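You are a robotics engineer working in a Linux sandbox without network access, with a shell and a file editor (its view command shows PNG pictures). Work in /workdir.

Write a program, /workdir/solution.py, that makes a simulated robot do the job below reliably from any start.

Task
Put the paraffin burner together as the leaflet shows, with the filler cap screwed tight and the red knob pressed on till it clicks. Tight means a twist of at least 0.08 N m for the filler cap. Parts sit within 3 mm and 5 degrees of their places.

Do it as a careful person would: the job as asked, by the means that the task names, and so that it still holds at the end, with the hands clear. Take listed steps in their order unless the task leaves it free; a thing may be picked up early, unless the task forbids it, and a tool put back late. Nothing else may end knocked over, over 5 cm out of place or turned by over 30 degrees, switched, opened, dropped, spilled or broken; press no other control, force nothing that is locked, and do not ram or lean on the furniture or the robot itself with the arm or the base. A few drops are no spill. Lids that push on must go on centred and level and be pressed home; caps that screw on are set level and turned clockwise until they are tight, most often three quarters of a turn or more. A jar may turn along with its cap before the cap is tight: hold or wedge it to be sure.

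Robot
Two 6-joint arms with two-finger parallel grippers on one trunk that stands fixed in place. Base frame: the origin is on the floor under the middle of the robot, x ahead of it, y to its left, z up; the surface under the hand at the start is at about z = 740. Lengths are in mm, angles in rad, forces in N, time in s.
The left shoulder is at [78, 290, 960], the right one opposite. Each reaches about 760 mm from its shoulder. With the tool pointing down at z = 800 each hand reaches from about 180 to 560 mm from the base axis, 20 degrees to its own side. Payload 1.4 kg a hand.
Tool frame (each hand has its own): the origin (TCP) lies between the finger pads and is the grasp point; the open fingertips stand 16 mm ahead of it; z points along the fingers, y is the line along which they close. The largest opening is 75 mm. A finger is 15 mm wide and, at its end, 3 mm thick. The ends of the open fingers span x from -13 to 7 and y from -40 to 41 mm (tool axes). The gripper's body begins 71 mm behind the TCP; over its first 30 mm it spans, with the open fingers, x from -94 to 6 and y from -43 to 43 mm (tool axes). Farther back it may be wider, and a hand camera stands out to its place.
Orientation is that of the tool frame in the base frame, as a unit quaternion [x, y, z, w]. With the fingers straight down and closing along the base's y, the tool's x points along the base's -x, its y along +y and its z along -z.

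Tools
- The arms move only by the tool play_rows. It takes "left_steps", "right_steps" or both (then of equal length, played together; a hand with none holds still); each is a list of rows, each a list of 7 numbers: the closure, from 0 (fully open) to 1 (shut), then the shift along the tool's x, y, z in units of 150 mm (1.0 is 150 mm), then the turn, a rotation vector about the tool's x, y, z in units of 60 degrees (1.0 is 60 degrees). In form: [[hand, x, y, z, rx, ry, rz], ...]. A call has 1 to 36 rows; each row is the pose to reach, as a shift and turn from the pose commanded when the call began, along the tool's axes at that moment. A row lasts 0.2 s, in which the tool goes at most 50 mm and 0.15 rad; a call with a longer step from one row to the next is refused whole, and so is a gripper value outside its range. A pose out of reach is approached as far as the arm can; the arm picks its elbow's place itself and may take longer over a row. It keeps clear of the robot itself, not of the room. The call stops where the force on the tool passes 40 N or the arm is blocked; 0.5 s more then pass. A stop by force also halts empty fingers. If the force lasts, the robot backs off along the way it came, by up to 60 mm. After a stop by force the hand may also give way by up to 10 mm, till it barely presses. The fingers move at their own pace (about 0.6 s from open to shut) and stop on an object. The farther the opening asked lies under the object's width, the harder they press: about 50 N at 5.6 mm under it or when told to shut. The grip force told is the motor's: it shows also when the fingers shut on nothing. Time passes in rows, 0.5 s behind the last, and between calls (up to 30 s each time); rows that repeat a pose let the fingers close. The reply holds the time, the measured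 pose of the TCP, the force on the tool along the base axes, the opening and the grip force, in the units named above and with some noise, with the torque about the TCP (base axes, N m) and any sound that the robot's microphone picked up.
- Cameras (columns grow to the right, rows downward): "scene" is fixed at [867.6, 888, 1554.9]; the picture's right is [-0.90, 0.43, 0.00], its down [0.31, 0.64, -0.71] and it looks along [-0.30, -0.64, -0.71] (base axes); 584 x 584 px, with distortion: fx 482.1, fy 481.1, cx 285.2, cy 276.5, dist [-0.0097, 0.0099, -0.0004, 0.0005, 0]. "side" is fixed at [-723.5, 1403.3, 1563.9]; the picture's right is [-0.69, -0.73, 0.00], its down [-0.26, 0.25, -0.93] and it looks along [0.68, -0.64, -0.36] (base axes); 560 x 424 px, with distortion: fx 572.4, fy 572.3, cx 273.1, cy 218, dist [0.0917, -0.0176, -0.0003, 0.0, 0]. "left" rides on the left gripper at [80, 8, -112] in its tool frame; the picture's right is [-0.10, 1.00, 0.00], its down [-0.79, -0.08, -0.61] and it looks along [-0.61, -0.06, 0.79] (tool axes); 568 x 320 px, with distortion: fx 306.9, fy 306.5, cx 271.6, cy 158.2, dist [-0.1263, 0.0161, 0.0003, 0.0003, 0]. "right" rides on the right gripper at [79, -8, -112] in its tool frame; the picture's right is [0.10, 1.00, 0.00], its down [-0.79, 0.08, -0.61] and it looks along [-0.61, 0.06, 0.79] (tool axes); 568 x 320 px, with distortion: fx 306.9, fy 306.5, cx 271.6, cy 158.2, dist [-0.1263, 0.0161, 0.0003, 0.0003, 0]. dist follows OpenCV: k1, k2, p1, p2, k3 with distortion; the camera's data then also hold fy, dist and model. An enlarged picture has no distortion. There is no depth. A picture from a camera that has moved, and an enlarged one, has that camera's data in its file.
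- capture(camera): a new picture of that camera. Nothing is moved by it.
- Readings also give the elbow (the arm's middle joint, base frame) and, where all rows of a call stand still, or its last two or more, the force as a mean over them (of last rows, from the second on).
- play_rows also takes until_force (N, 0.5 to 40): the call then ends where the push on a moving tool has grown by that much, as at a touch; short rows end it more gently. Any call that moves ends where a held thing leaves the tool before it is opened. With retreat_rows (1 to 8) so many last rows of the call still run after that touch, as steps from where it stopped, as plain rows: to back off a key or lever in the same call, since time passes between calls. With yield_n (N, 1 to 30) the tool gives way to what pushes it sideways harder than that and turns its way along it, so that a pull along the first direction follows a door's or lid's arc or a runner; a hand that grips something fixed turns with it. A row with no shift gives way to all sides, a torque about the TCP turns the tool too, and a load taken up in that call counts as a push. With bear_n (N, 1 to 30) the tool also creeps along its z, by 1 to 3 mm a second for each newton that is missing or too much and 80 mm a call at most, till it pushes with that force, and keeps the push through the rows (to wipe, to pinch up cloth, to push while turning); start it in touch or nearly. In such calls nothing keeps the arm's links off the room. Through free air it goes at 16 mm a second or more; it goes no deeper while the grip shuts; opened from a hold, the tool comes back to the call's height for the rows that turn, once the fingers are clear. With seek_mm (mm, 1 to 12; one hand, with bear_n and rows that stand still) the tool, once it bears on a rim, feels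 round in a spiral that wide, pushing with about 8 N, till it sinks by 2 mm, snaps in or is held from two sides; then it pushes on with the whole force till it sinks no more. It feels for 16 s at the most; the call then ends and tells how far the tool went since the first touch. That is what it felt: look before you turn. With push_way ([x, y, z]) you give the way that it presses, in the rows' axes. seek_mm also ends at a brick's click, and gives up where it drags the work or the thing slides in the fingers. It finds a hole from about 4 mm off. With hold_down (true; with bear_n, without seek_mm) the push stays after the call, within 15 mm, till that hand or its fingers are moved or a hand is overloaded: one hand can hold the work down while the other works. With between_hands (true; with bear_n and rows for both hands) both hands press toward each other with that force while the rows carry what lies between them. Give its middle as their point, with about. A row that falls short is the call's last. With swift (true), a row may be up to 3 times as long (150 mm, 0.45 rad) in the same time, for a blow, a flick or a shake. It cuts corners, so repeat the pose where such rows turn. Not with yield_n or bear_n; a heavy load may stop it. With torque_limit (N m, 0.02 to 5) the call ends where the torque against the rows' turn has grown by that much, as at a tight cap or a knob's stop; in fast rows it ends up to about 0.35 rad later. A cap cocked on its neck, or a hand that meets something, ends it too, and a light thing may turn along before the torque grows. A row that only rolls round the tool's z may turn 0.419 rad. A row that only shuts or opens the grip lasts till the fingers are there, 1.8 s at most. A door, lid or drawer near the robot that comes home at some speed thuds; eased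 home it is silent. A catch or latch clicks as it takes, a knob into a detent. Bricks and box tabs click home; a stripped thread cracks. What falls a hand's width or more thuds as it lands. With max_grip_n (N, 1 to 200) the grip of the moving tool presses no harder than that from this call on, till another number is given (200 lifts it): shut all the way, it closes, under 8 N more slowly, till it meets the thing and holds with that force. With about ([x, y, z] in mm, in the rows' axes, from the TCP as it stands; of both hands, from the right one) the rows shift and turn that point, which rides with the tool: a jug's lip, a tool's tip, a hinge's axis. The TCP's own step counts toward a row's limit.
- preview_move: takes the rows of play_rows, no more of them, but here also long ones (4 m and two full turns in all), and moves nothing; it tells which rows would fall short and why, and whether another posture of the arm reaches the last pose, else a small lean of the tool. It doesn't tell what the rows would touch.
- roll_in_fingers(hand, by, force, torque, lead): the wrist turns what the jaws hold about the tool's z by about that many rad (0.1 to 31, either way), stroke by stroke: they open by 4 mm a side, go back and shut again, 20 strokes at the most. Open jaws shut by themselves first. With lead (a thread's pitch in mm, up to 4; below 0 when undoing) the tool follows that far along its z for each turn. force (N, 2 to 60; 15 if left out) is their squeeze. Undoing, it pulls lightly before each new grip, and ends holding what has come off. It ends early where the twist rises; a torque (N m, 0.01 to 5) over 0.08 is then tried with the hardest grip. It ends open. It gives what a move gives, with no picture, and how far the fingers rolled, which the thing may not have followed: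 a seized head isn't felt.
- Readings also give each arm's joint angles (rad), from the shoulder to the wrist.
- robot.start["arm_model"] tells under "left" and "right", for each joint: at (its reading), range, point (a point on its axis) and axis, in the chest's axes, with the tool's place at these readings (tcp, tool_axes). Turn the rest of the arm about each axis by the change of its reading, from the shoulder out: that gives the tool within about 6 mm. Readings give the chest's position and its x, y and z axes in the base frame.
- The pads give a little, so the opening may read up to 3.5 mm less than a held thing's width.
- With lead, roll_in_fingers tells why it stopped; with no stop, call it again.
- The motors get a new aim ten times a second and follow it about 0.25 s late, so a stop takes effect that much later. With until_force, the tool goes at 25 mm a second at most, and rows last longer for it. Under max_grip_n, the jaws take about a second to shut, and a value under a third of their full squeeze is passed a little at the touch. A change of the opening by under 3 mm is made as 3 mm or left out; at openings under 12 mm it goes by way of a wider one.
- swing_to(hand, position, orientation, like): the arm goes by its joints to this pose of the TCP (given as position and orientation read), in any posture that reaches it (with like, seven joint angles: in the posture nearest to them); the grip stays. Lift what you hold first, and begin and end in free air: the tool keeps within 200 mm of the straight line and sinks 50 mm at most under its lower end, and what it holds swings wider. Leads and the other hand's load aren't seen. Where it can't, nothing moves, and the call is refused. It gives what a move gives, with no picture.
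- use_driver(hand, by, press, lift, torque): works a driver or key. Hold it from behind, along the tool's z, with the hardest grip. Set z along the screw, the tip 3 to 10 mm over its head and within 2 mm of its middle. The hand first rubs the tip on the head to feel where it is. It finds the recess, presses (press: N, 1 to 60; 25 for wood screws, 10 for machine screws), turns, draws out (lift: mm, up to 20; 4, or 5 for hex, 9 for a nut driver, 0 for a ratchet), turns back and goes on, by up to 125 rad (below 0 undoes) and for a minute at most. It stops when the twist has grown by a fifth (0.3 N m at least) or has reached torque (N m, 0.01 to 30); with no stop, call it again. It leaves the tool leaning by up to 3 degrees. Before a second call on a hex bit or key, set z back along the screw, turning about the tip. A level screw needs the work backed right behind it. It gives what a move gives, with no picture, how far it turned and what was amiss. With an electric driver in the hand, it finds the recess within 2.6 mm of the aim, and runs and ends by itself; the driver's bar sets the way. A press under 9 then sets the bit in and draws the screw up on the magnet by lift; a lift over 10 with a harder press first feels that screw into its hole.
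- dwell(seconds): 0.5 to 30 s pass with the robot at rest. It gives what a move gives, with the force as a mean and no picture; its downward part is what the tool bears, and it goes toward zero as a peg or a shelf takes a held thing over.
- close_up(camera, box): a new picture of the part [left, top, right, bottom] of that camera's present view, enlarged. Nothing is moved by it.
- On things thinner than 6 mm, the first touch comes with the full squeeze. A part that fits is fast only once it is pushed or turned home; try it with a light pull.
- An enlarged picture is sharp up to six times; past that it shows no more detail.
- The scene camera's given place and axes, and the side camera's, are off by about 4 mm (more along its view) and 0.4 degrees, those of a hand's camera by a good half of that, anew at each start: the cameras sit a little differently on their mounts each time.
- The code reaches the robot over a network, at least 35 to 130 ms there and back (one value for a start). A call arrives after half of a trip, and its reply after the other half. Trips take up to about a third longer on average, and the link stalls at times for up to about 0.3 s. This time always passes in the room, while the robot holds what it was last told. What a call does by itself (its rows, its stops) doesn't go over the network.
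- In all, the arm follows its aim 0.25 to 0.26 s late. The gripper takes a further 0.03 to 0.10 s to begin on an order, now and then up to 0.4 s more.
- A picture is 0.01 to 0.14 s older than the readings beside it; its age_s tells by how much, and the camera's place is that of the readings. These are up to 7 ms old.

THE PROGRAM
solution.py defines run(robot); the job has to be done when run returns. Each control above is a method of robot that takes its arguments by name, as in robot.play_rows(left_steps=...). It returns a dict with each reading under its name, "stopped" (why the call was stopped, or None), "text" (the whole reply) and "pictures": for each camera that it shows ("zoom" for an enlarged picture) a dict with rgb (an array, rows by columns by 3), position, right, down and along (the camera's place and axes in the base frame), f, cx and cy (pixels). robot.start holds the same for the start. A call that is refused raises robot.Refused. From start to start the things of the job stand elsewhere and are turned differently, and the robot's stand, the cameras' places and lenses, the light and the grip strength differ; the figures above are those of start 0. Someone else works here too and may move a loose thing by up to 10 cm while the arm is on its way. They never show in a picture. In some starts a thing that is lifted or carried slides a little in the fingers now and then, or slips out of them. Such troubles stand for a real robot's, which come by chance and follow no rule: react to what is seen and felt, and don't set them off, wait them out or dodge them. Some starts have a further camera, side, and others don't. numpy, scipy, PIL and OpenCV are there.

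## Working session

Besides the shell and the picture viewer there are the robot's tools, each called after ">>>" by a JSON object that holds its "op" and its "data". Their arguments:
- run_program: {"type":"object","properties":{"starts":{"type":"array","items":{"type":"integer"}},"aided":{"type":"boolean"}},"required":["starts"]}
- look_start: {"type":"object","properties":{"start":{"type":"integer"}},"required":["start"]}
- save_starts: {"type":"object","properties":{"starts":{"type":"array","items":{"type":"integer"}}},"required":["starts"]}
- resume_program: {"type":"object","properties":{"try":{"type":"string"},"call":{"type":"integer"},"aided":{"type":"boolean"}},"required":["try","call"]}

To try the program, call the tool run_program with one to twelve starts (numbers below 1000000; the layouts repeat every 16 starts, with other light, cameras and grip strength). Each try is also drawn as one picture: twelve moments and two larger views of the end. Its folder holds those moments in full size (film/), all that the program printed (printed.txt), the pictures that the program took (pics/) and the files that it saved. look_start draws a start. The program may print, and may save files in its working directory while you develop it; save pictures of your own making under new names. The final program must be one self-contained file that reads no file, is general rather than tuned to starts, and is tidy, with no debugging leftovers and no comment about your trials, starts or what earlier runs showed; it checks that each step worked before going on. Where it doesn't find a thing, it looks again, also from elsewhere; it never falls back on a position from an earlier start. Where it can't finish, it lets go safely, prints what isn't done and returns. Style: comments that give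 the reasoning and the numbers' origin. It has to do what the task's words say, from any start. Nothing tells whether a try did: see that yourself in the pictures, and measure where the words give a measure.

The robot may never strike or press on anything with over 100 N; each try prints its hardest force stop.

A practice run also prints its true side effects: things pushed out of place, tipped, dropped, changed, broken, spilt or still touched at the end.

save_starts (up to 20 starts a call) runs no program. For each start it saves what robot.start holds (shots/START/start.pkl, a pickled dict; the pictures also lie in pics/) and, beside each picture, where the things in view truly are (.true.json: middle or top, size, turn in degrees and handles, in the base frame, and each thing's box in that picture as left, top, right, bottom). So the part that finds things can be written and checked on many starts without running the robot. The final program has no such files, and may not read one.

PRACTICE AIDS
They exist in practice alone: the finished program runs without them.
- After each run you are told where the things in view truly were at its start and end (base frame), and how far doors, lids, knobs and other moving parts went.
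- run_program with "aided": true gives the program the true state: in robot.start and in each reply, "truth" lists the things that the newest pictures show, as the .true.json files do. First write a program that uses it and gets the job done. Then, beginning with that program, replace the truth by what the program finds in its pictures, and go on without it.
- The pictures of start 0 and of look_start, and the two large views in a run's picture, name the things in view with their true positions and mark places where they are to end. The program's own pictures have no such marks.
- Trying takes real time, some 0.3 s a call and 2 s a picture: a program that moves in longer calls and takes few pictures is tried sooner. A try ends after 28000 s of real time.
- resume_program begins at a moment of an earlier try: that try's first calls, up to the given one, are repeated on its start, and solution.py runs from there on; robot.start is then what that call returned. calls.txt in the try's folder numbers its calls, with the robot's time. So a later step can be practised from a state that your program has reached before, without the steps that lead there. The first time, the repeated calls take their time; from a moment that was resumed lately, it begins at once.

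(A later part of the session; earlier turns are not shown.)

>>> {"op": "run_program", "data": {"starts": [14], "aided": true}}

```text
start 14: the program ran to its end; ended at 0 s after 6 calls; force stops 0; side effects: none; picture: runs/002_start14/film.png
truly, at the start (base frame, mm): paraffin burner tank middle [517.0, 268.0, 791.0], turned -89.0 degrees; burner wick middle [534.0, 73.0, 762.0], turned -175.0 degrees; burner collar middle [258.0, -88.0, 758.0], turned -158.0 degrees; narrow flame tube middle [399.0, 135.0, 773.0], turned 34.0 degrees; wide flame tube middle [314.0, 222.0, 780.0], turned 87.0 degrees; burner jacket middle [718.0, -75.0, 780.0], turned 179.0 degrees; flame spreader middle [410.0, -250.0, 754.0], turned -40.0 degrees; burner leg middle [487.0, -148.0, 819.0], turned -84.0 degrees; burner leg middle [492.0, -197.0, 819.0], turned -84.0 degrees; burner leg middle [498.0, -247.0, 819.0], turned -84.0 degrees; pot stand middle [597.0, 584.0, 753.0], turned -142.0 degrees; filler cap middle [378.0, 421.0, 749.0], turned 31.0 degrees; wick knob middle [283.0, 290.0, 749.0], turned -66.0 degrees; leg holder middle [492.0, -197.0, 756.0], turned -84.0 degrees
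truly, at the end (base frame, mm): paraffin burner tank middle [517.0, 268.0, 791.0], turned -89.0 degrees; burner wick middle [534.0, 73.0, 762.0], turned -175.0 degrees; burner collar middle [258.0, -88.0, 758.0], turned -158.0 degrees; narrow flame tube middle [399.0, 135.0, 773.0], turned 34.0 degrees; wide flame tube middle [314.0, 222.0, 780.0], turned 87.0 degrees; burner jacket middle [718.0, -75.0, 780.0], turned 179.0 degrees; flame spreader middle [410.0, -250.0, 754.0], turned -40.0 degrees; burner leg middle [487.0, -148.0, 819.0], turned -84.0 degrees; burner leg middle [492.0, -197.0, 819.0], turned -84.0 degrees; burner leg middle [498.0, -247.0, 819.0], turned -84.0 degrees; pot stand middle [597.0, 584.0, 753.0], turned -142.0 degrees; filler cap middle [378.0, 421.0, 749.0], turned 31.0 degrees; wick knob middle [283.0, 290.0, 749.0], turned -66.0 degrees; leg holder middle [492.0, -197.0, 756.0], turned -84.0 degrees
leaf (584, 584, 3) {'position': array([  22.7, -407.9, 1789.1]), 'right': array([ 0.7461, -0.6659,  0.    ]), 'down': array([-0.5664, -0.6346, -0.5257]), 'along': array([ 0.3501,  0.3922, -0.8506]), 'f': 1574.1, 'cx': 75.6, 'cy': 687.0, 'age_s': 0.025} None
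leafa (584, 584, 3) {'position': array([  22.7, -407.9, 1789.1]), 'right': array([ 0.7461, -0.6659,  0.    ]), 'down': array([-0.5664, -0.6346, -0.5257]), 'along': array([ 0.3501,  0.3922, -0.8506]), 'f': 3521.3, 'cx': -53.3, 'cy': 1536.4, 'age_s': 0.028} None
leafb (584, 584, 3) {'position': array([  22.7, -407.9, 1789.1]), 'right': array([ 0.7461, -0.6659,  0.    ]), 'down': array([-0.5664, -0.6346, -0.5257]), 'along': array([ 0.3501,  0.3922, -0.8506]), 'f': 3214.4, 'cx': -403.0, 'cy': 1225.3, 'age_s': 0.031} None
leafc (584, 584, 3) {'position': array([  22.7, -407.9, 1789.1]), 'right': array([ 0.7461, -0.6659,  0.    ]), 'down': array([-0.5664, -0.6346, -0.5257]), 'along': array([ 0.3501,  0.3922, -0.8506]), 'f': 3363.5, 'cx': 120.9, 'cy': 1149.0, 'age_s': 0.024} None
leafd (584, 584, 3) {'position': array([  22.7, -407.9, 1789.1]), 'right': array([ 0.7461, -0.6659,  0.    ]), 'down': array([-0.5664, -0.6346, -0.5257]), 'along': array([ 0.3501,  0.3922, -0.8506]), 'f': 3527.0, 'cx': -248.1, 'cy': 814.9, 'age_s': 0.037} None
leafe (584, 584, 3) {'position': array([  22.7, -407.9, 1789.1]), 'right': array([ 0.7461, -0.6659,  0.    ]), 'down': array([-0.5664, -0.6346, -0.5257]), 'along': array([ 0.3501,  0.3922, -0.8506]), 'f': 3524.1, 'cx': -137.0, 'cy': 1148.0, 'age_s': 0.03} None
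5.54 times; it has an f, cx and cy of its own
```

```bash
cd /workdir; ls -R runs/002_start14; cat runs/002_start14/calls.txt
```

```text
runs/002_start14:
calls.txt
film
film.png
leaf.png
leafa.png
leafb.png
leafc.png
leafd.png
leafe.png
pics
printed.txt
solution.py

runs/002_start14/film:
00_0s.png
01_0s.png
02_0s.png
03_0s.png
04_0s.png
05_0s.png
06_0s.png
07_0s.png
08_0s.png
09_0s.png
10_0s.png
11_0s.png

runs/002_start14/pics:
000_left.json
000_left.png
000_right.json
000_right.png
000_scene.json
000_scene.png
000_side.json
000_side.png
001_zoom.json
001_zoom.png
002_zoom.json
002_zoom.png
003_zoom.json
003_zoom.png
004_zoom.json
004_zoom.png
005_zoom.json
005_zoom.png
006_zoom.json
006_zoom.png
1 0.1 s close_up
2 0.1 s close_up
3 0.2 s close_up
4 0.3 s close_up
5 0.3 s close_up
6 0.4 s close_up
```

View /workdir/runs/002_start14/film.png

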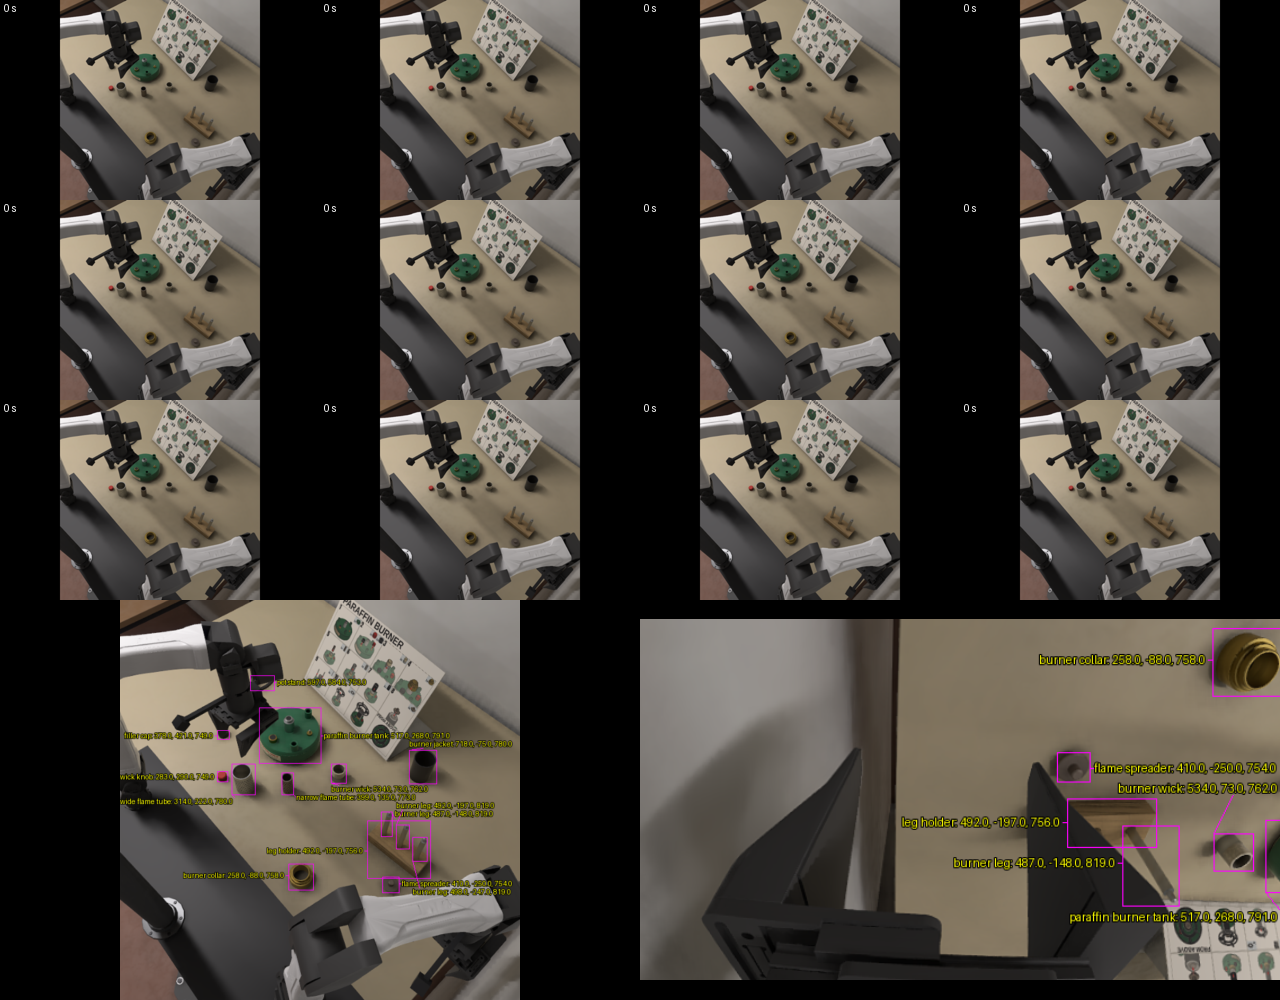

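```bash
cd /workdir; python3 -c "
import cv2,numpy as np
r='runs/002_start14/'
ims=[cv2.imread(r+n+'.png') for n in ['leafa','leafb','leafc','leafd']]
cv2.imwrite('v/a.png',np.vstack([np.hstack(ims[:2]),np.hstack(ims[2:])]))
"
```

```text
(no output)
```

View /workdir/v/a.png

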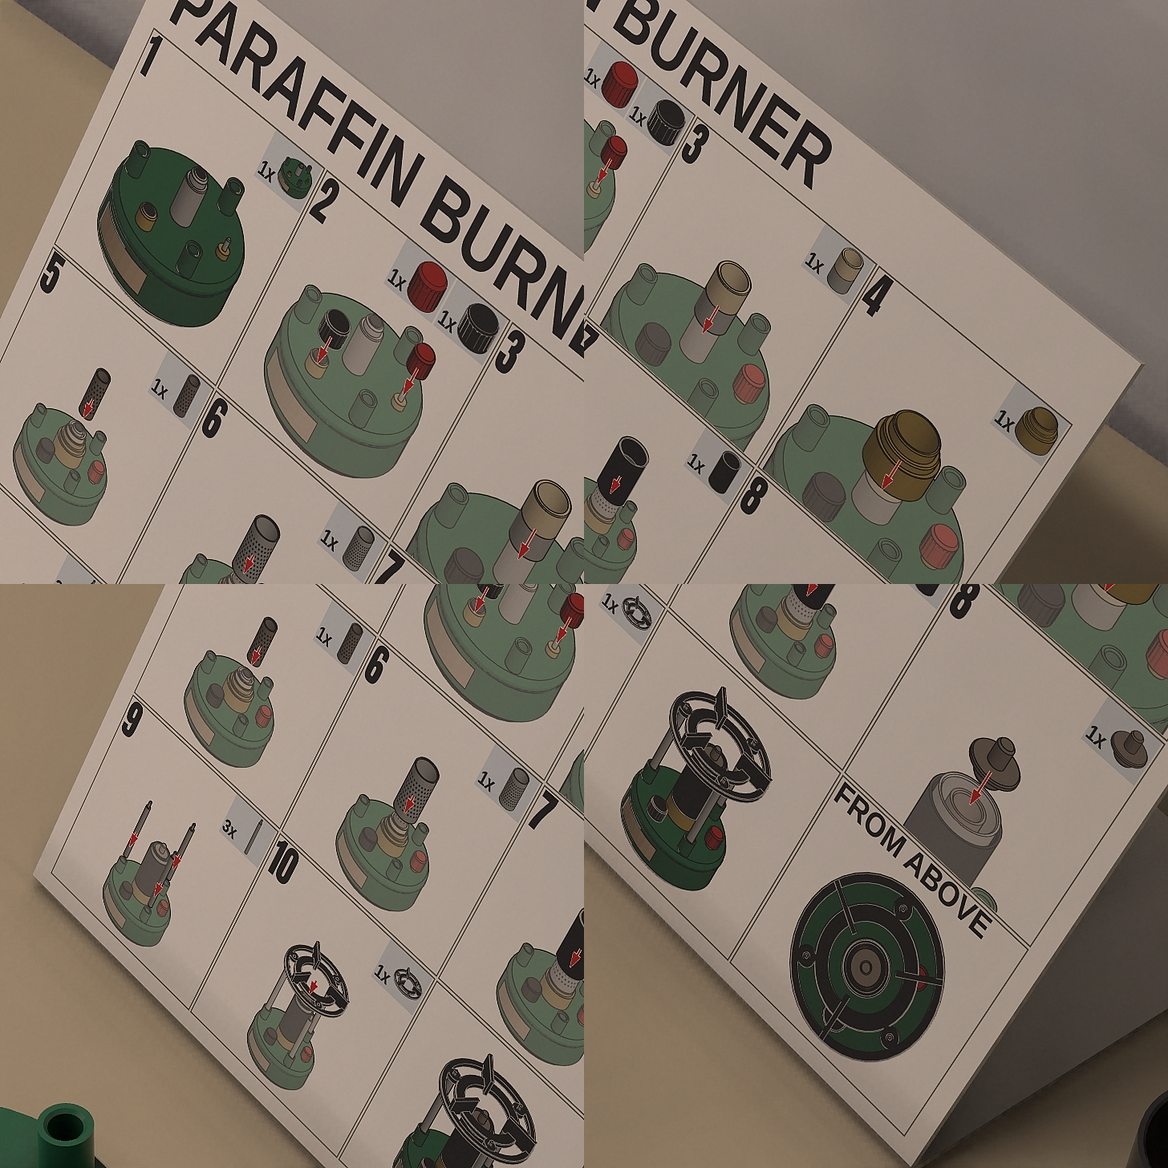

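```bash
cd /workdir; cat > solution.py <<'E'
import cv2, numpy as np, pickle
def run(robot):
    print(type(robot.start['truth']), str(robot.start['truth'])[:600])
    p = robot.start['pictures']
    T = robot.start['truth']
    out=[]
    seen=set()
    for cam in ['scene','side']:
      c=p[cam]
      for t in (T['things'] if isinstance(T,dict) else T):
        if (cam,t['name'],tuple(t['centre'])) in seen: continue
        seen.add((cam,t['name'],tuple(t['centre'])))
        if cam=='side' and 'tank' not in t['name'] and 'stand' not in t['name']: continue
        d=np.array(t['centre'])-c['position']
        u=c['cx']+c['f']*d@c['right']/(d@c['along']); v=c['cy']+c['f']*d@c['down']/(d@c['along'])
        h=max(48, 0.6*max(t['size'])*c['f']/(d@c['along']))
        try:
            r = robot.close_up(camera=cam, box=[u-h,v-h,u+h,v+h])
        except robot.Refused as e:
            print('refused',e); continue
        z = r['pictures']['zoom']
        out.append((cam,t,z))
    pickle.dump(out,open('z.pkl','wb'))
    print(r.keys())
E
```

```text
(no output)
```

>>> {"op": "run_program", "data": {"starts": [8], "aided": true}}

```text
start 8: the program ran to its end; ended at 2 s after 16 calls; force stops 0; side effects: none; picture: runs/003_start8/film.png
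truly, at the start (base frame, mm): paraffin burner tank middle [531.0, 112.0, 791.0], turned -83.0 degrees; burner wick middle [607.0, -133.0, 762.0], turned 73.0 degrees; burner collar middle [715.0, -237.0, 758.0], turned 39.0 degrees; narrow flame tube middle [611.0, -300.0, 773.0], turned 30.0 degrees; wide flame tube middle [370.0, 276.0, 780.0], turned -160.0 degrees; burner jacket middle [483.0, -71.0, 780.0], turned -108.0 degrees; flame spreader middle [257.0, -188.0, 754.0], turned 50.0 degrees; burner leg middle [473.0, -205.0, 819.0], turned -102.0 degrees; burner leg middle [462.0, -254.0, 819.0], turned -102.0 degrees; burner leg middle [452.0, -303.0, 819.0], turned -102.0 degrees; pot stand middle [548.0, 536.0, 753.0], turned 68.0 degrees; filler cap middle [367.0, 38.0, 749.0], turned 11.0 degrees; wick knob middle [377.0, 344.0, 749.0], turned 46.0 degrees; leg holder middle [462.0, -254.0, 756.0], turned -102.0 degrees
truly, at the end (base frame, mm): paraffin burner tank middle [531.0, 112.0, 791.0], turned -83.0 degrees; burner wick middle [607.0, -133.0, 762.0], turned 73.0 degrees; burner collar middle [715.0, -237.0, 758.0], turned 39.0 degrees; narrow flame tube middle [611.0, -300.0, 773.0], turned 30.0 degrees; wide flame tube middle [370.0, 276.0, 780.0], turned -160.0 degrees; burner jacket middle [483.0, -71.0, 780.0], turned -108.0 degrees; flame spreader middle [257.0, -188.0, 754.0], turned 50.0 degrees; burner leg middle [473.0, -205.0, 819.0], turned -102.0 degrees; burner leg middle [462.0, -254.0, 819.0], turned -102.0 degrees; burner leg middle [452.0, -303.0, 819.0], turned -102.0 degrees; pot stand middle [548.0, 536.0, 753.0], turned 68.0 degrees; filler cap middle [367.0, 38.0, 749.0], turned 11.0 degrees; wick knob middle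 [377.0, 344.0, 749.0], turned 46.0 degrees; leg holder middle [462.0, -254.0, 756.0], turned -102.0 degrees
<class 'list'> [{'name': 'paraffin burner tank', 'centre': [531.0, 112.0, 791.0], 'size': [180.0, 180.0, 103.0], 'yaw': -83.0, 'tilt': 0, 'foot_top_z': [740.0, 843.0]}, {'name': 'burner wick', 'centre': [607.0, -133.0, 762.0], 'size': [38.0, 38.0, 44.0], 'yaw': 73.0, 'tilt': 0, 'foot_top_z': [740.0, 784.0]}, {'name': 'burner collar', 'centre': [715.0, -237.0, 758.0], 'size': [60.0, 60.0, 36.0], 'yaw': 39.0, 'tilt': 0, 'foot_top_z': [740.0, 776.0]}, {'name': 'narrow flame tube', 'centre': [611.0, -300.0, 773.0], 'size': [30.0, 30.0, 66.0], 'yaw': 30.0, 'tilt': 0, 'foot_top_z': [740.0, 806.0]}, {'name': 'wide 
dict_keys(['stopped', 'text', '4.17 times; it has an f, cx and cy of its own', 'truth', 'pictures'])
```

```bash
cd /workdir; python3 -c "
import cv2,numpy as np,pickle
o=pickle.load(open('runs/003_start8/z.pkl','rb'))
print([(i,a,t['name']) for i,(a,t,z) in enumerate(o)])
g=lambda i:o[i][2]['rgb'][:,:,::-1]
def crop(i,h=146):
    im=g(i)[292-h:292+h,292-h:292+h]
    im=(255*(im/255.)**0.7).astype(np.uint8)
    return cv2.resize(im,(390,390),interpolation=cv2.INTER_CUBIC)
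cv2.imwrite('v/a.png',np.vstack([np.hstack([crop(1,100),crop(2,120),crop(3,130)]),np.hstack([crop(4,200),crop(5,170),crop(6,90)]),np.hstack([crop(7,250),crop(11,80),crop(12,90)])]))
gm=lambda im:(255*(im/255.)**0.7).astype(np.uint8)
cv2.imwrite('v/b.png',cv2.resize(np.hstack([gm(g(0)),gm(g(10))]),None,fx=1.4,fy=1.4,interpolation=cv2.INTER_CUBIC))
"
```

```text
[(0, 'scene', 'paraffin burner tank'), (1, 'scene', 'burner wick'), (2, 'scene', 'burner collar'), (3, 'scene', 'narrow flame tube'), (4, 'scene', 'wide flame tube'), (5, 'scene', 'burner jacket'), (6, 'scene', 'flame spreader'), (7, 'scene', 'burner leg'), (8, 'scene', 'burner leg'), (9, 'scene', 'burner leg'), (10, 'scene', 'pot stand'), (11, 'scene', 'filler cap'), (12, 'scene', 'wick knob'), (13, 'scene', 'leg holder'), (14, 'side', 'paraffin burner tank'), (15, 'side', 'pot stand')]
```

View /workdir/v/a.png

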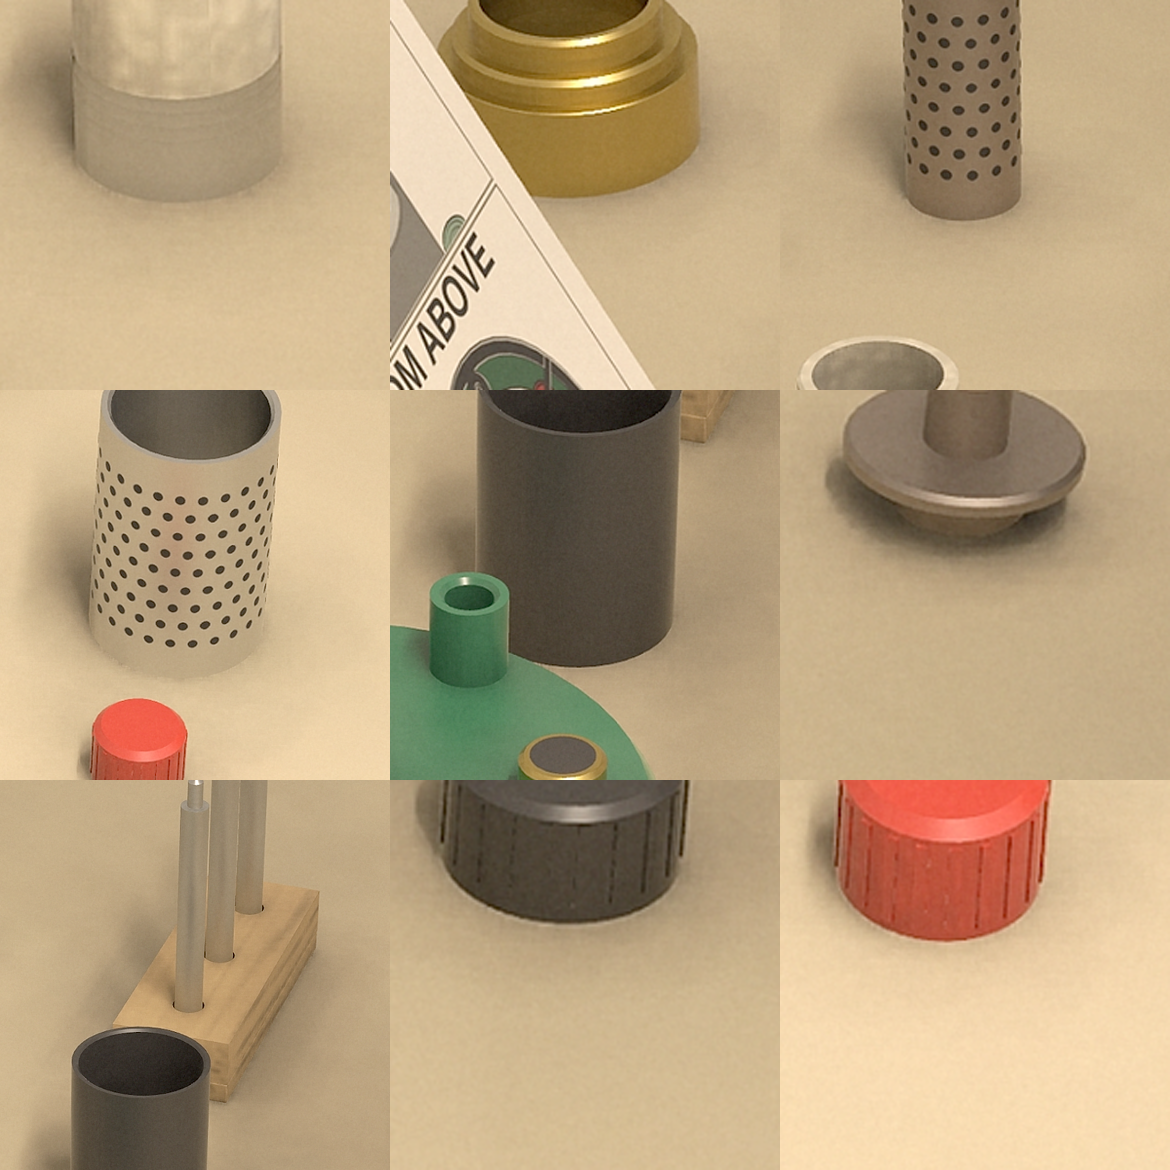

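View /workdir/v/b.png

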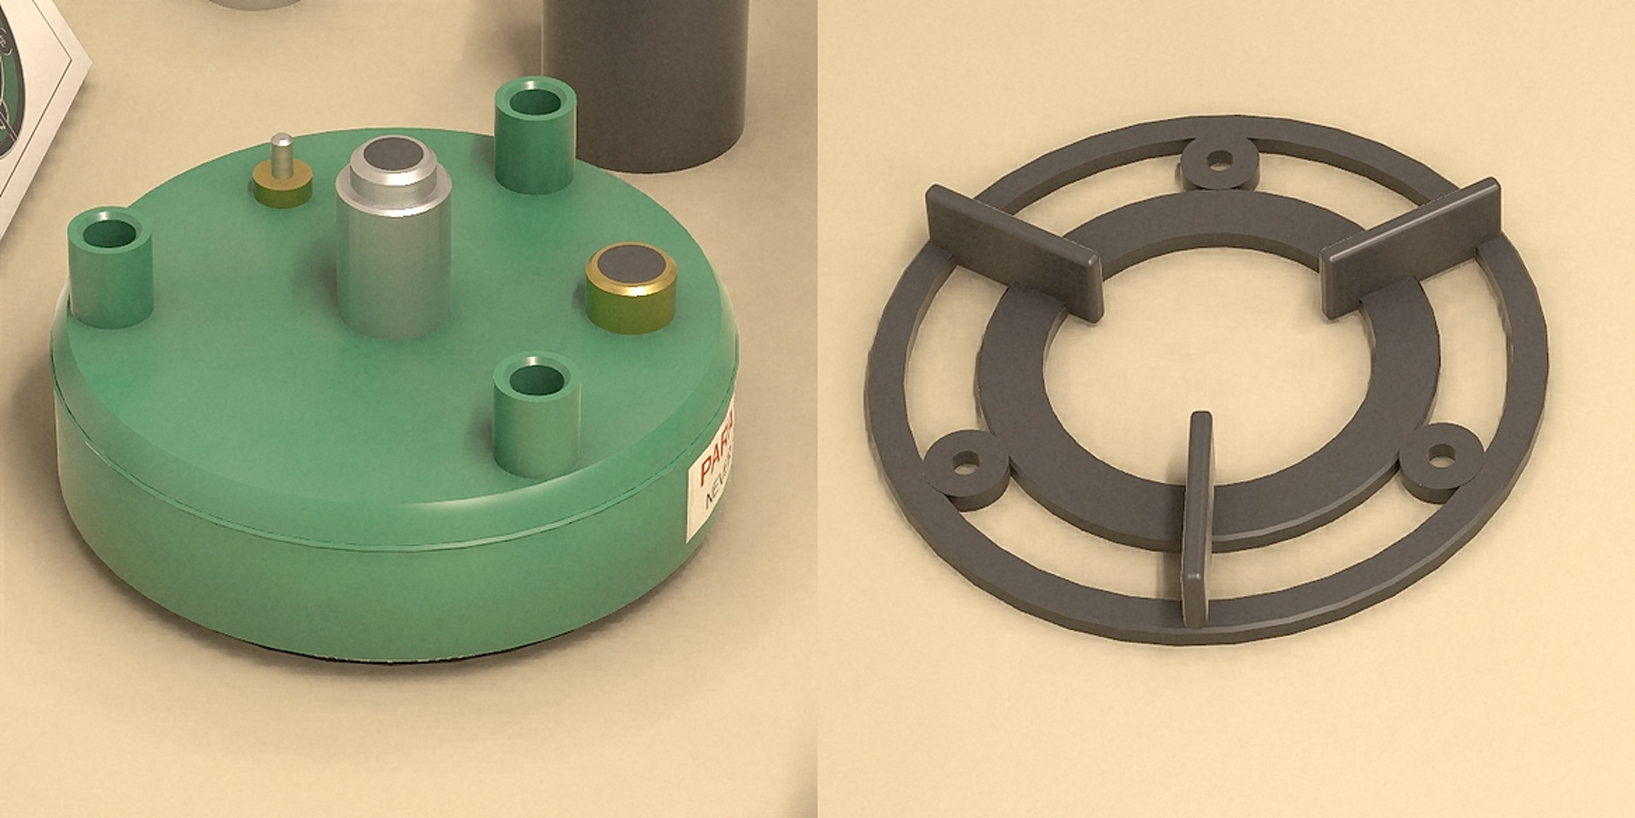

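```bash
cd /workdir; mkdir -p src; cat > /tmp/k.py <<'E'
import pickle,numpy as np
from scipy.spatial.transform import Rotation as Rot
np.set_printoptions(precision=2,suppress=True,linewidth=200)
for s in [0,1,3,9]:
    d=pickle.load(open(f'shots/{s}/start.pkl','rb'))
    for h in ['left','right']:
        m=d['arm_model'][h]
        P=np.array(m['point']);A=np.array(m['axis']);q=np.array(m['at'])
        tcp=np.array(m['tcp']);R=np.array(m['tool_axes']).T
        # bring to zero
        for i in range(7):
            if i==2: continue
            r=Rot.from_rotvec(A[i]/np.linalg.norm(A[i])*-q[i]).as_matrix()
            for j in range(i+1,7):
                P[j]=P[i]+r@(P[j]-P[i]);A[j]=r@A[j]
            tcp=P[i]+r@(tcp-P[i]);R=r@R
        if s==0: print(A,R)
        print(s,h,P[[0,1,3,4,5,6]].ravel(),tcp)
    print(d['chest axes'])
for s in range(16):
    d=pickle.load(open(f'shots/{s}/start.pkl','rb'))
    o=[]
    for h in ['left','right']:
        R=Rot.from_quat(d[h+'_orientation']).as_matrix();c=d['pictures'][h]
        o+=[R.T@(c['position']-d[h+'_position']),R.T@c['along'],np.array([c['f'],c['cx'],c['cy'],c['dist'][0]])]
    print(s,*o,c['rgb'].shape)
E
python3 /tmp/k.py
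```

```text
[[ 0.  0. -1.]
 [ 0.  1.  0.]
 [ 0.  0.  0.]
 [ 0.  1. -0.]
 [ 0.  1.  0.]
 [-1.  0.  0.]
 [ 0.  1.  0.]] [[ 1. -0. -0.]
 [-0. -0. -1.]
 [ 0.  1. -0.]]
0 left [ 60.   300.   -40.9   80.   299.99  -0.    80.05 299.99 264.04  20.06 300.02 509.03 -19.42 300.01 583.08  20.13 264.76 583.04] [ 64.12 133.69 583.  ]
[[ 0.  0.  1.]
 [ 0.  1.  0.]
 [ 0.  0.  0.]
 [ 0.  1.  0.]
 [ 0.  1. -0.]
 [ 1. -0. -0.]
 [ 0.  1. -0.]] [[ 1. -0.  0.]
 [-0. -0.  1.]
 [-0. -1. -0.]]
0 right [  60.   -300.    -40.9    79.98 -299.98   -0.     79.94 -299.99  264.     19.9  -299.93  509.04  -19.63 -299.97  583.06   19.88 -264.66  583.09] [  63.87 -133.69  583.07]
[[1.0, -0.0004, 0.0], [0.0004, 1.0, 0.0], [0.0, 0.0, 1.0]]
1 left [ 60.   300.   -40.9   79.96 300.01   0.    79.99 299.98 264.04  20.05 299.98 509.07 -19.5  299.99 582.99  20.05 264.62 583.01] [ 64.12 133.71 582.97]
1 right [  60.   -300.    -40.9    79.96 -299.99    0.     79.96 -299.97  263.98   19.92 -300.03  509.01  -19.56 -299.95  583.04   19.9  -264.66  583.12] [  63.92 -133.66  583.03]
[[1.0, -0.0004, 0.0], [0.0004, 1.0, 0.0], [0.0, 0.0, 1.0]]
3 left [ 60.   300.   -40.9   79.98 300.01   0.    79.99 299.97 263.99  19.95 299.93 508.94 -19.58 300.01 582.95  19.91 264.71 583.  ] [ 63.9  133.73 582.95]
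3 right [  60.   -300.    -40.9    80.01 -299.96    0.     79.96 -299.96  264.02   20.   -300.01  509.02  -19.5  -299.97  583.     19.98 -264.65  583.01] [  63.9  -133.62  583.03]
[[1.0, 0.0, 0.0], [0.0, 1.0, 0.0], [0.0, 0.0, 1.0]]
9 left [ 60.   300.   -40.9   80.03 299.95  -0.    80.   299.96 264.04  20.04 299.93 509.03 -19.42 300.03 583.03  20.01 264.78 583.  ] [ 64.07 133.74 582.97]
9 right [  60.   -300.    -40.9    79.96 -300.      0.     79.98 -299.93  264.04   19.94 -299.96  509.04  -19.52 -300.    583.1    20.   -264.75  583.12] [  63.94 -133.66  583.17]
[[1.0, -0.0004, 0.0], [0.0004, 1.0, 0.0], [0.0, 0.0, 1.0]]
0 [  78.82    8.34 -112.67] [-0.61 -0.06  0.79] [306.9  271.6  158.2   -0.13] [  80.17   -7.08 -111.36] [-0.61  0.06  0.79] [306.9  271.6  158.2   -0.13] (320, 568, 3)
1 [  78.26    8.91 -112.2 ] [-0.61 -0.06  0.79] [306.9  271.6  158.2   -0.13] [  80.38   -7.11 -111.7 ] [-0.61  0.06  0.79] [306.9  271.6  158.2   -0.13] (320, 568, 3)
2 [  78.42    8.49 -112.9 ] [-0.61 -0.06  0.79] [306.9  271.6  158.2   -0.13] [  80.38   -7.03 -111.39] [-0.61  0.06  0.79] [306.9  271.6  158.2   -0.13] (320, 568, 3)
3 [  78.37    8.44 -112.68] [-0.61 -0.06  0.79] [306.9  271.6  158.2   -0.13] [  80.7    -6.99 -111.08] [-0.61  0.06  0.79] [306.9  271.6  158.2   -0.13] (320, 568, 3)
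4 [  78.48    8.53 -112.38] [-0.61 -0.06  0.79] [306.9  271.6  158.2   -0.13] [  80.35   -6.97 -111.2 ] [-0.61  0.06  0.79] [306.9  271.6  158.2   -0.13] (320, 568, 3)
5 [  78.4     8.78 -112.39] [-0.61 -0.06  0.79] [306.9  271.6  158.2   -0.13] [  80.27   -7.13 -111.3 ] [-0.61  0.06  0.79] [306.9  271.6  158.2   -0.13] (320, 568, 3)
6 [  78.29    8.78 -112.29] [-0.61 -0.06  0.79] [306.9  271.6  158.2   -0.13] [  80.39   -7.21 -111.27] [-0.61  0.06  0.79] [306.9  271.6  158.2   -0.13] (320, 568, 3)
7 [  78.53    8.43 -112.3 ] [-0.61 -0.06  0.79] [306.9  271.6  158.2   -0.13] [  80.27   -7.31 -111.21] [-0.61  0.06  0.79] [306.9  271.6  158.2   -0.13] (320, 568, 3)
8 [  78.39    8.34 -112.69] [-0.61 -0.06  0.79] [306.9  271.6  158.2   -0.13] [  80.55   -7.22 -111.25] [-0.61  0.06  0.79] [306.9  271.6  158.2   -0.13] (320, 568, 3)
9 [  78.46    8.4  -112.74] [-0.61 -0.06  0.79] [306.9  271.6  158.2   -0.13] [  80.21   -7.4  -111.38] [-0.61  0.06  0.79] [306.9  271.6  158.2   -0.13] (320, 568, 3)
10 [  78.55    8.5  -112.49] [-0.61 -0.06  0.79] [306.9  271.6  158.2   -0.13] [  80.21   -7.43 -111.41] [-0.61  0.06  0.79] [306.9  271.6  158.2   -0.13] (320, 568, 3)
11 [  78.27    8.74 -112.59] [-0.61 -0.06  0.79] [306.9  271.6  158.2   -0.13] [  80.3    -7.37 -111.11] [-0.61  0.06  0.79] [306.9  271.6  158.2   -0.13] (320, 568, 3)
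12 [  78.43    8.38 -112.44] [-0.61 -0.06  0.79] [306.9  271.6  158.2   -0.13] [  80.48   -7.17 -111.35] [-0.61  0.06  0.79] [306.9  271.6  158.2   -0.13] (320, 568, 3)
13 [  78.54    8.86 -112.7 ] [-0.61 -0.06  0.79] [306.9  271.6  158.2   -0.13] [  80.32   -6.93 -111.54] [-0.61  0.06  0.79] [306.9  271.6  158.2   -0.13] (320, 568, 3)
14 [  78.55    8.52 -112.54] [-0.61 -0.06  0.79] [306.9  271.6  158.2   -0.13] [  80.61   -6.89 -111.33] [-0.61  0.06  0.79] [306.9  271.6  158.2   -0.13] (320, 568, 3)
15 [  78.34    8.69 -112.38] [-0.61 -0.06  0.79] [306.9  271.6  158.2   -0.13] [  80.42   -6.63 -111.38] [-0.61  0.06  0.79] [306.9  271.6  158.2   -0.13] (320, 568, 3)
```

```bash
cd /workdir; python3 -c "
import cv2,numpy as np
ims=[cv2.imread(f'shots/{s}/pics/000_{c}.png') for s,c in [(0,'left'),(0,'right'),(3,'left'),(3,'right'),(5,'left'),(5,'side')]]
ims=[cv2.resize(i,(568,320)) if k<5 else cv2.resize(i[60:380],(568,320)) for k,i in enumerate(ims)]
cv2.imwrite('v/a.png',cv2.resize((255*(np.vstack([np.hstack(ims[i:i+2]) for i in (0,2,4)])/255.)**.7).astype(np.uint8),None,fx=1.25,fy=1.25))
"
```

```text
(no output)
```

View /workdir/v/a.png

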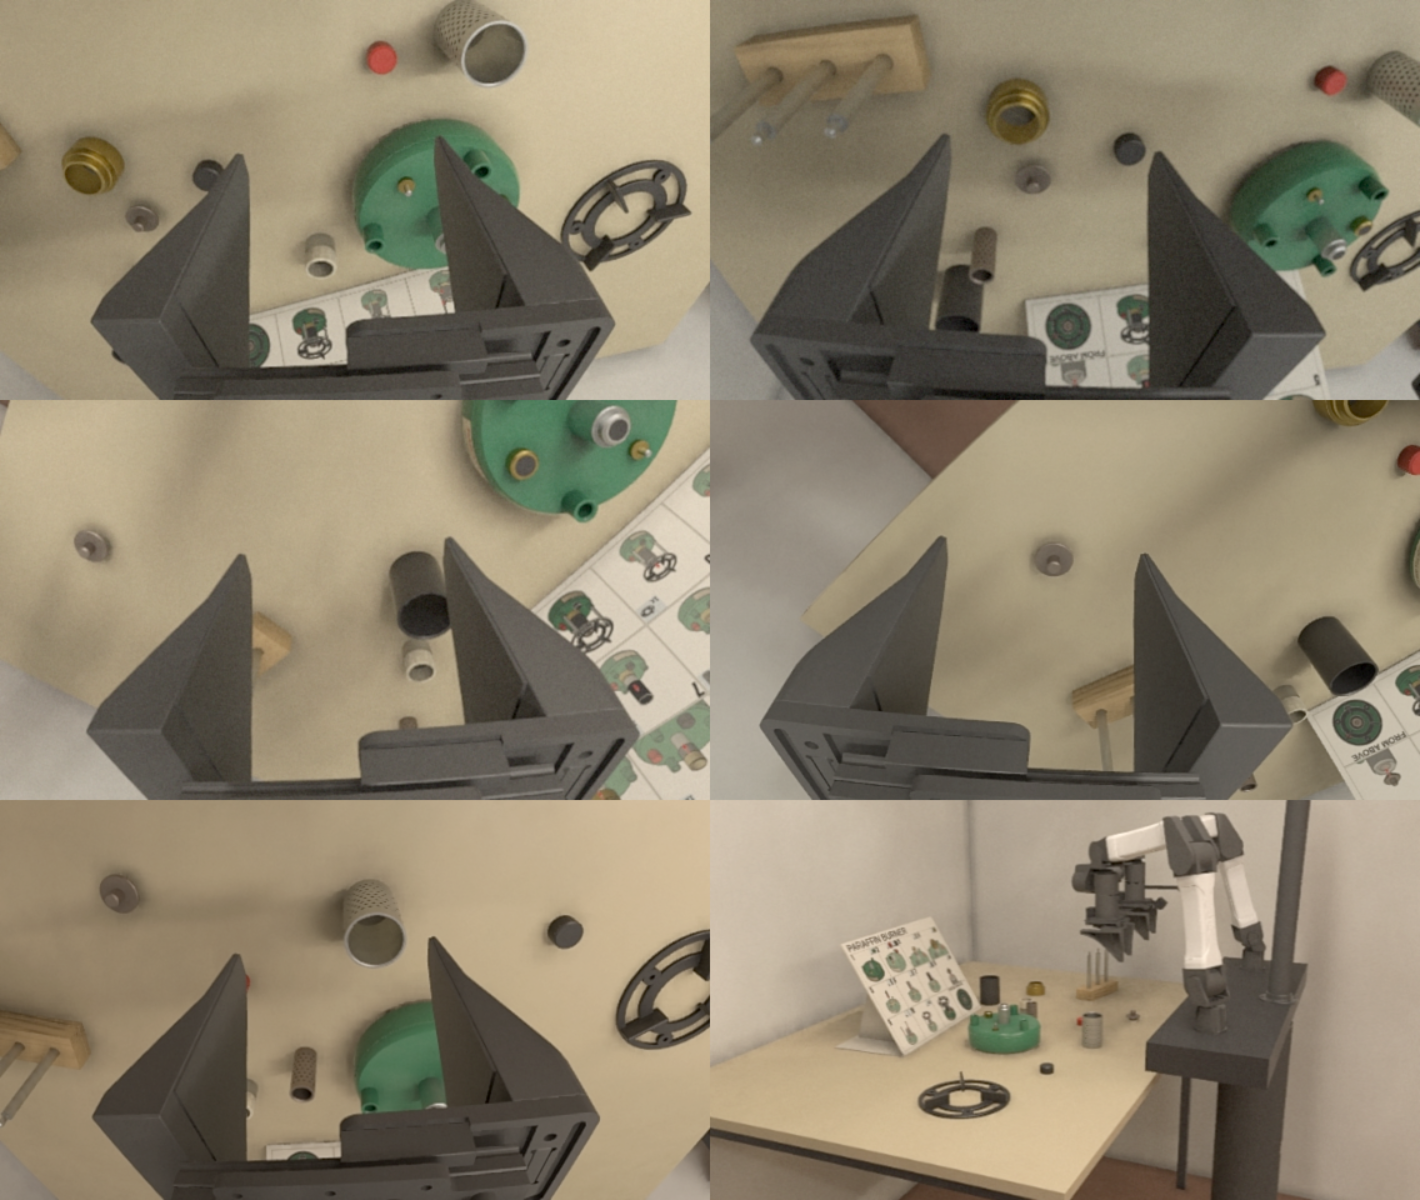

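```bash
cd /workdir; mkdir -p exp; cat > src/a_kin.py <<'E'
import numpy as np
import cv2
from scipy.spatial.transform import Rotation

TABLE = 740.0
UP = np.array([0.0, 0.0, 1.0])


# ---------------------------------------------------------------- geometry

def unit(v):
    v = np.asarray(v, float)
    return v / np.linalg.norm(v, axis=-1, keepdims=True)


def rot(v):
    return cv2.Rodrigues(np.asarray(v, float).reshape(3, 1))[0]


def rotvec(R):
    return Rotation.from_matrix(R).as_rotvec()


def pose(p=(0, 0, 0), R=None):
    T = np.eye(4)
    T[:3, 3] = p
    if R is not None:
        T[:3, :3] = R
    return T


def inv(T):
    return pose(-T[:3, :3].T @ T[:3, 3], T[:3, :3].T)


def apply(T, points):
    return np.asarray(points, float) @ T[:3, :3].T + T[:3, 3]


def yawed(angle):
    return rot([0, 0, angle])


def wrap(angle, period=2 * np.pi):
    return (angle + period / 2) % period - period / 2


def tool_axes(heading, pitch):
    """Fingers closing level, leaning out by pitch toward heading; the camera is on the near side."""
    return yawed(heading) @ rot([0, np.pi - pitch, 0])


# Link lengths, from robot.start["arm_model"] turned back to zero readings.
SHOULDER_Z, SHOULDER_OUT = 960.0, 20.0
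UPPER_ARM, FOREARM, FOREARM_BEND = 264.0, np.hypot(245.0, 60.0), np.arctan2(60.0, 245.0)
WRIST_LINK, HAND_LENGTH, HAND_OFFSET = 74.0, 166.3, 44.0
LIMITS = np.array([[-2.583, 3.019], [-1.536, 2.059], [0.035, 3.054], [-1.536, 1.536], [0.035, 3.107], [-2.059, 2.059]])


class Chain:
    """Kinematics of one arm; side is +1 for the left and -1 for the right."""

    def __init__(self, side):
        self.side = side
        self.base = np.array([60.0, 300.0 * side, SHOULDER_Z])
        self.flange = np.array([[1.0, 0, 0], [0, 0, -side], [0, side, 0]])

    def frames(self, q):
        """Tool pose, and a point and the axis of each joint."""
        s = self.side
        steps = [((0, 0, 0), (0, 0, -s)), ((SHOULDER_OUT, 0, 0), (0, 1, 0)), ((0, 0, UPPER_ARM), (0, 1, 0)),
                 ((-60.0, 0, 245.0), (0, 1, 0)), ((0, 0, WRIST_LINK), (-s, 0, 0)), ((0, 0, 0), (0, 1, 0))]
        p, R, points, axes = self.base, np.eye(3), [], []
        for (offset, axis), angle in zip(steps, q):
            p = p + R @ offset
            points.append(p)
            axes.append(R @ axis)
            R = R @ rot(np.multiply(axis, angle))
        R = R @ self.flange
        return pose(p + R @ [HAND_OFFSET, 0, HAND_LENGTH], R), np.array(points), np.array(axes)

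    def tool(self, q):
        return self.frames(q)[0]

    def joints(self, T):
        """Elbow-up joint angles for a tool pose, or None when the arm is too short."""
        s, R = self.side, T[:3, :3]
        w = T[:3, 3] - R @ [HAND_OFFSET, 0, HAND_LENGTH] - self.base
        heading = np.arctan2(w[1], w[0])
        R = yawed(-heading) @ R
        q5 = np.arccos(np.clip(-s * R[1, 2], -1, 1))
        lean = np.arctan2(R[0, 2], R[2, 2]) % (2 * np.pi)
        rest = rot([s * q5, 0, 0]) @ rot([0, -lean, 0]) @ R @ self.flange.T
        out = np.hypot(w[0], w[1]) - SHOULDER_OUT - WRIST_LINK * np.sin(lean)
        up = w[2] - WRIST_LINK * np.cos(lean)
        c = (out ** 2 + up ** 2 - UPPER_ARM ** 2 - FOREARM ** 2) / (2 * UPPER_ARM * FOREARM)
        if abs(c) > 1:
            return None
        bend = np.arccos(c)
        q2 = np.arctan2(out, up) - np.arctan2(FOREARM * np.sin(bend), UPPER_ARM + FOREARM * c)
        q3 = bend + FOREARM_BEND
        return np.array([-s * heading, q2, q3, wrap(lean - q2 - q3), q5, np.arctan2(rest[0, 2], rest[0, 0])])

    def margin(self, T):
        """Least distance (rad) to a joint's stop or to the stretched elbow; negative out of reach."""
        q = self.joints(T)
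        if q is None:
            return -1.0
        return min((q - LIMITS[:, 0]).min(), (LIMITS[:, 1] - q).min(), (q[2] - FOREARM_BEND) / 2)
E
cat > exp/base.py <<'E'

import pickle, time
np.set_printoptions(precision=2,suppress=True,linewidth=200)
LOG=[]
class XArm:
    def __init__(s,robot,name):
        s.robot=robot; s.name=name; s.chain=Chain(1 if name=='left' else -1)
        s.read(robot.start); s.cmd=s.T.copy(); s.grip=0.
    def read(s,r):
        n=s.name
        s.T=pose(r[n+'_position'],Rotation.from_quat(r[n+'_orientation']).as_matrix())
        s.q=np.delete(np.array(r[n+'_joint angles']),2); s.r=r
    def play(s,poses,grip=None,**kw):
        if grip is not None: s.grip=grip
        rows=[]
        for P in poses:
            D=inv(s.cmd)@P
            rows.append([float(s.grip)]+[float(x) for x in D[:3,3]/150]+[float(x) for x in rotvec(D[:3,:3])/(np.pi/3)])
        r=s.robot.play_rows(**{s.name+'_steps':rows},**kw)
        s.cmd=poses[-1].copy(); s.read(r)
        if r['stopped']: print('STOP',r['stopped'])
        LOG.append(dict(kind='move',arm=s.name,cmd=s.cmd.copy(),r={k:v for k,v in r.items() if k!='pictures'}))
        return r
    def line(s,T,step=30,hold=0,**kw):
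        w=rotvec(s.cmd[:3,:3].T@T[:3,:3]); d=T[:3,3]-s.cmd[:3,3]
        n=int(max(np.linalg.norm(d)/step,np.linalg.norm(w)/0.1))+1
        P=[pose(s.cmd[:3,3]+d*k/n,s.cmd[:3,:3]@rot(w*k/n)) for k in range(1,n+1)]+[T]*hold
        while P:
            r=s.play(P[:36],**kw); P=P[36:]
        return r
    def err(s,T=None):
        T=s.cmd if T is None else T
        return np.r_[s.T[:3,3]-T[:3,3],np.degrees(rotvec(s.T[:3,:3]@T[:3,:3].T))]
    def shot(s,box=None,cam=None,tag=None):
        cam=cam or s.name
        r=s.robot.capture(camera=cam) if box is None else s.robot.close_up(camera=cam,box=[float(b) for b in box])
        p=r['pictures'][cam if box is None else 'zoom']
        LOG.append(dict(kind='pic',arm=s.name,cam=cam,pic=p,T=s.T.copy(),q=s.q.copy(),cmd=s.cmd.copy(),tag=tag,r={k:v for k,v in r.items() if k!='pictures'}))
        return p
def truth(robot,name):
    return [t for t in robot.start['truth'] if name in t['name']]
def proj(c,X):
    d=np.asarray(X)-c['position']; z=d@c['along']
    return np.array([c['cx']+c['f']*d@c['right']/z,c['cy']+c['f']*d@c['down']/z]),z
def save(): pickle.dump(LOG,open('log.pkl','wb'))
E
cat > exp/e1.py <<'E'
def run(robot):
    L=XArm(robot,'left')
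    print('fk',L.chain.tool(L.q)[:3,3]-L.T[:3,3], L.chain.joints(L.T)-L.q)
    tank=np.array(truth(robot,'tank')[0]['centre'])
    h=np.arctan2(tank[1]-300,tank[0]-60)
    r=L.play([L.cmd]*2); print(r['text']); print(list(r['pictures']) if 'pictures' in r else None, L.err())
    T=pose([tank[0],tank[1],900],tool_axes(h,np.radians(25)))
    print(L.chain.joints(T))
    T1=T.copy(); T1[2,3]=960
    r=L.line(T1); print(r['text'],L.err())
    r=L.line(T); print(L.err(), L.q-L.chain.joints(T), L.chain.tool(L.q)[:3,3]-L.T[:3,3])
    print(robot.preview_move(left_steps=[[0,0,0,0,0,0,0],[0,0,0,3,0,0,0]])['text'])
    for i in range(3):
        L.play([L.cmd]*3); print('hold',L.err())
    r=robot.capture(camera='left'); print(r['text'],r.keys())
    for ax in range(3):
        for sgn in (1,-1):
            p0=L.T[:3,3].copy(); c0=L.cmd[:3,3].copy()
            for i in range(8):
                T=L.cmd.copy(); T[ax,3]+=sgn*1.5
                L.play([T]); print('step',ax,L.cmd[:3,3]-c0,L.T[:3,3]-p0,L.err()[3:],np.round(1000*(L.q-L.chain.joints(L.cmd))),L.r['left_contact_force'])
    save()
E
cat > mk.sh <<'E'
#!/bin/sh
# usage: mk.sh files...
cat "$@" > /workdir/solution.py
E
chmod +x mk.sh; ./mk.sh src/a_kin.py exp/base.py exp/e1.py
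```

```text
(no output)
```

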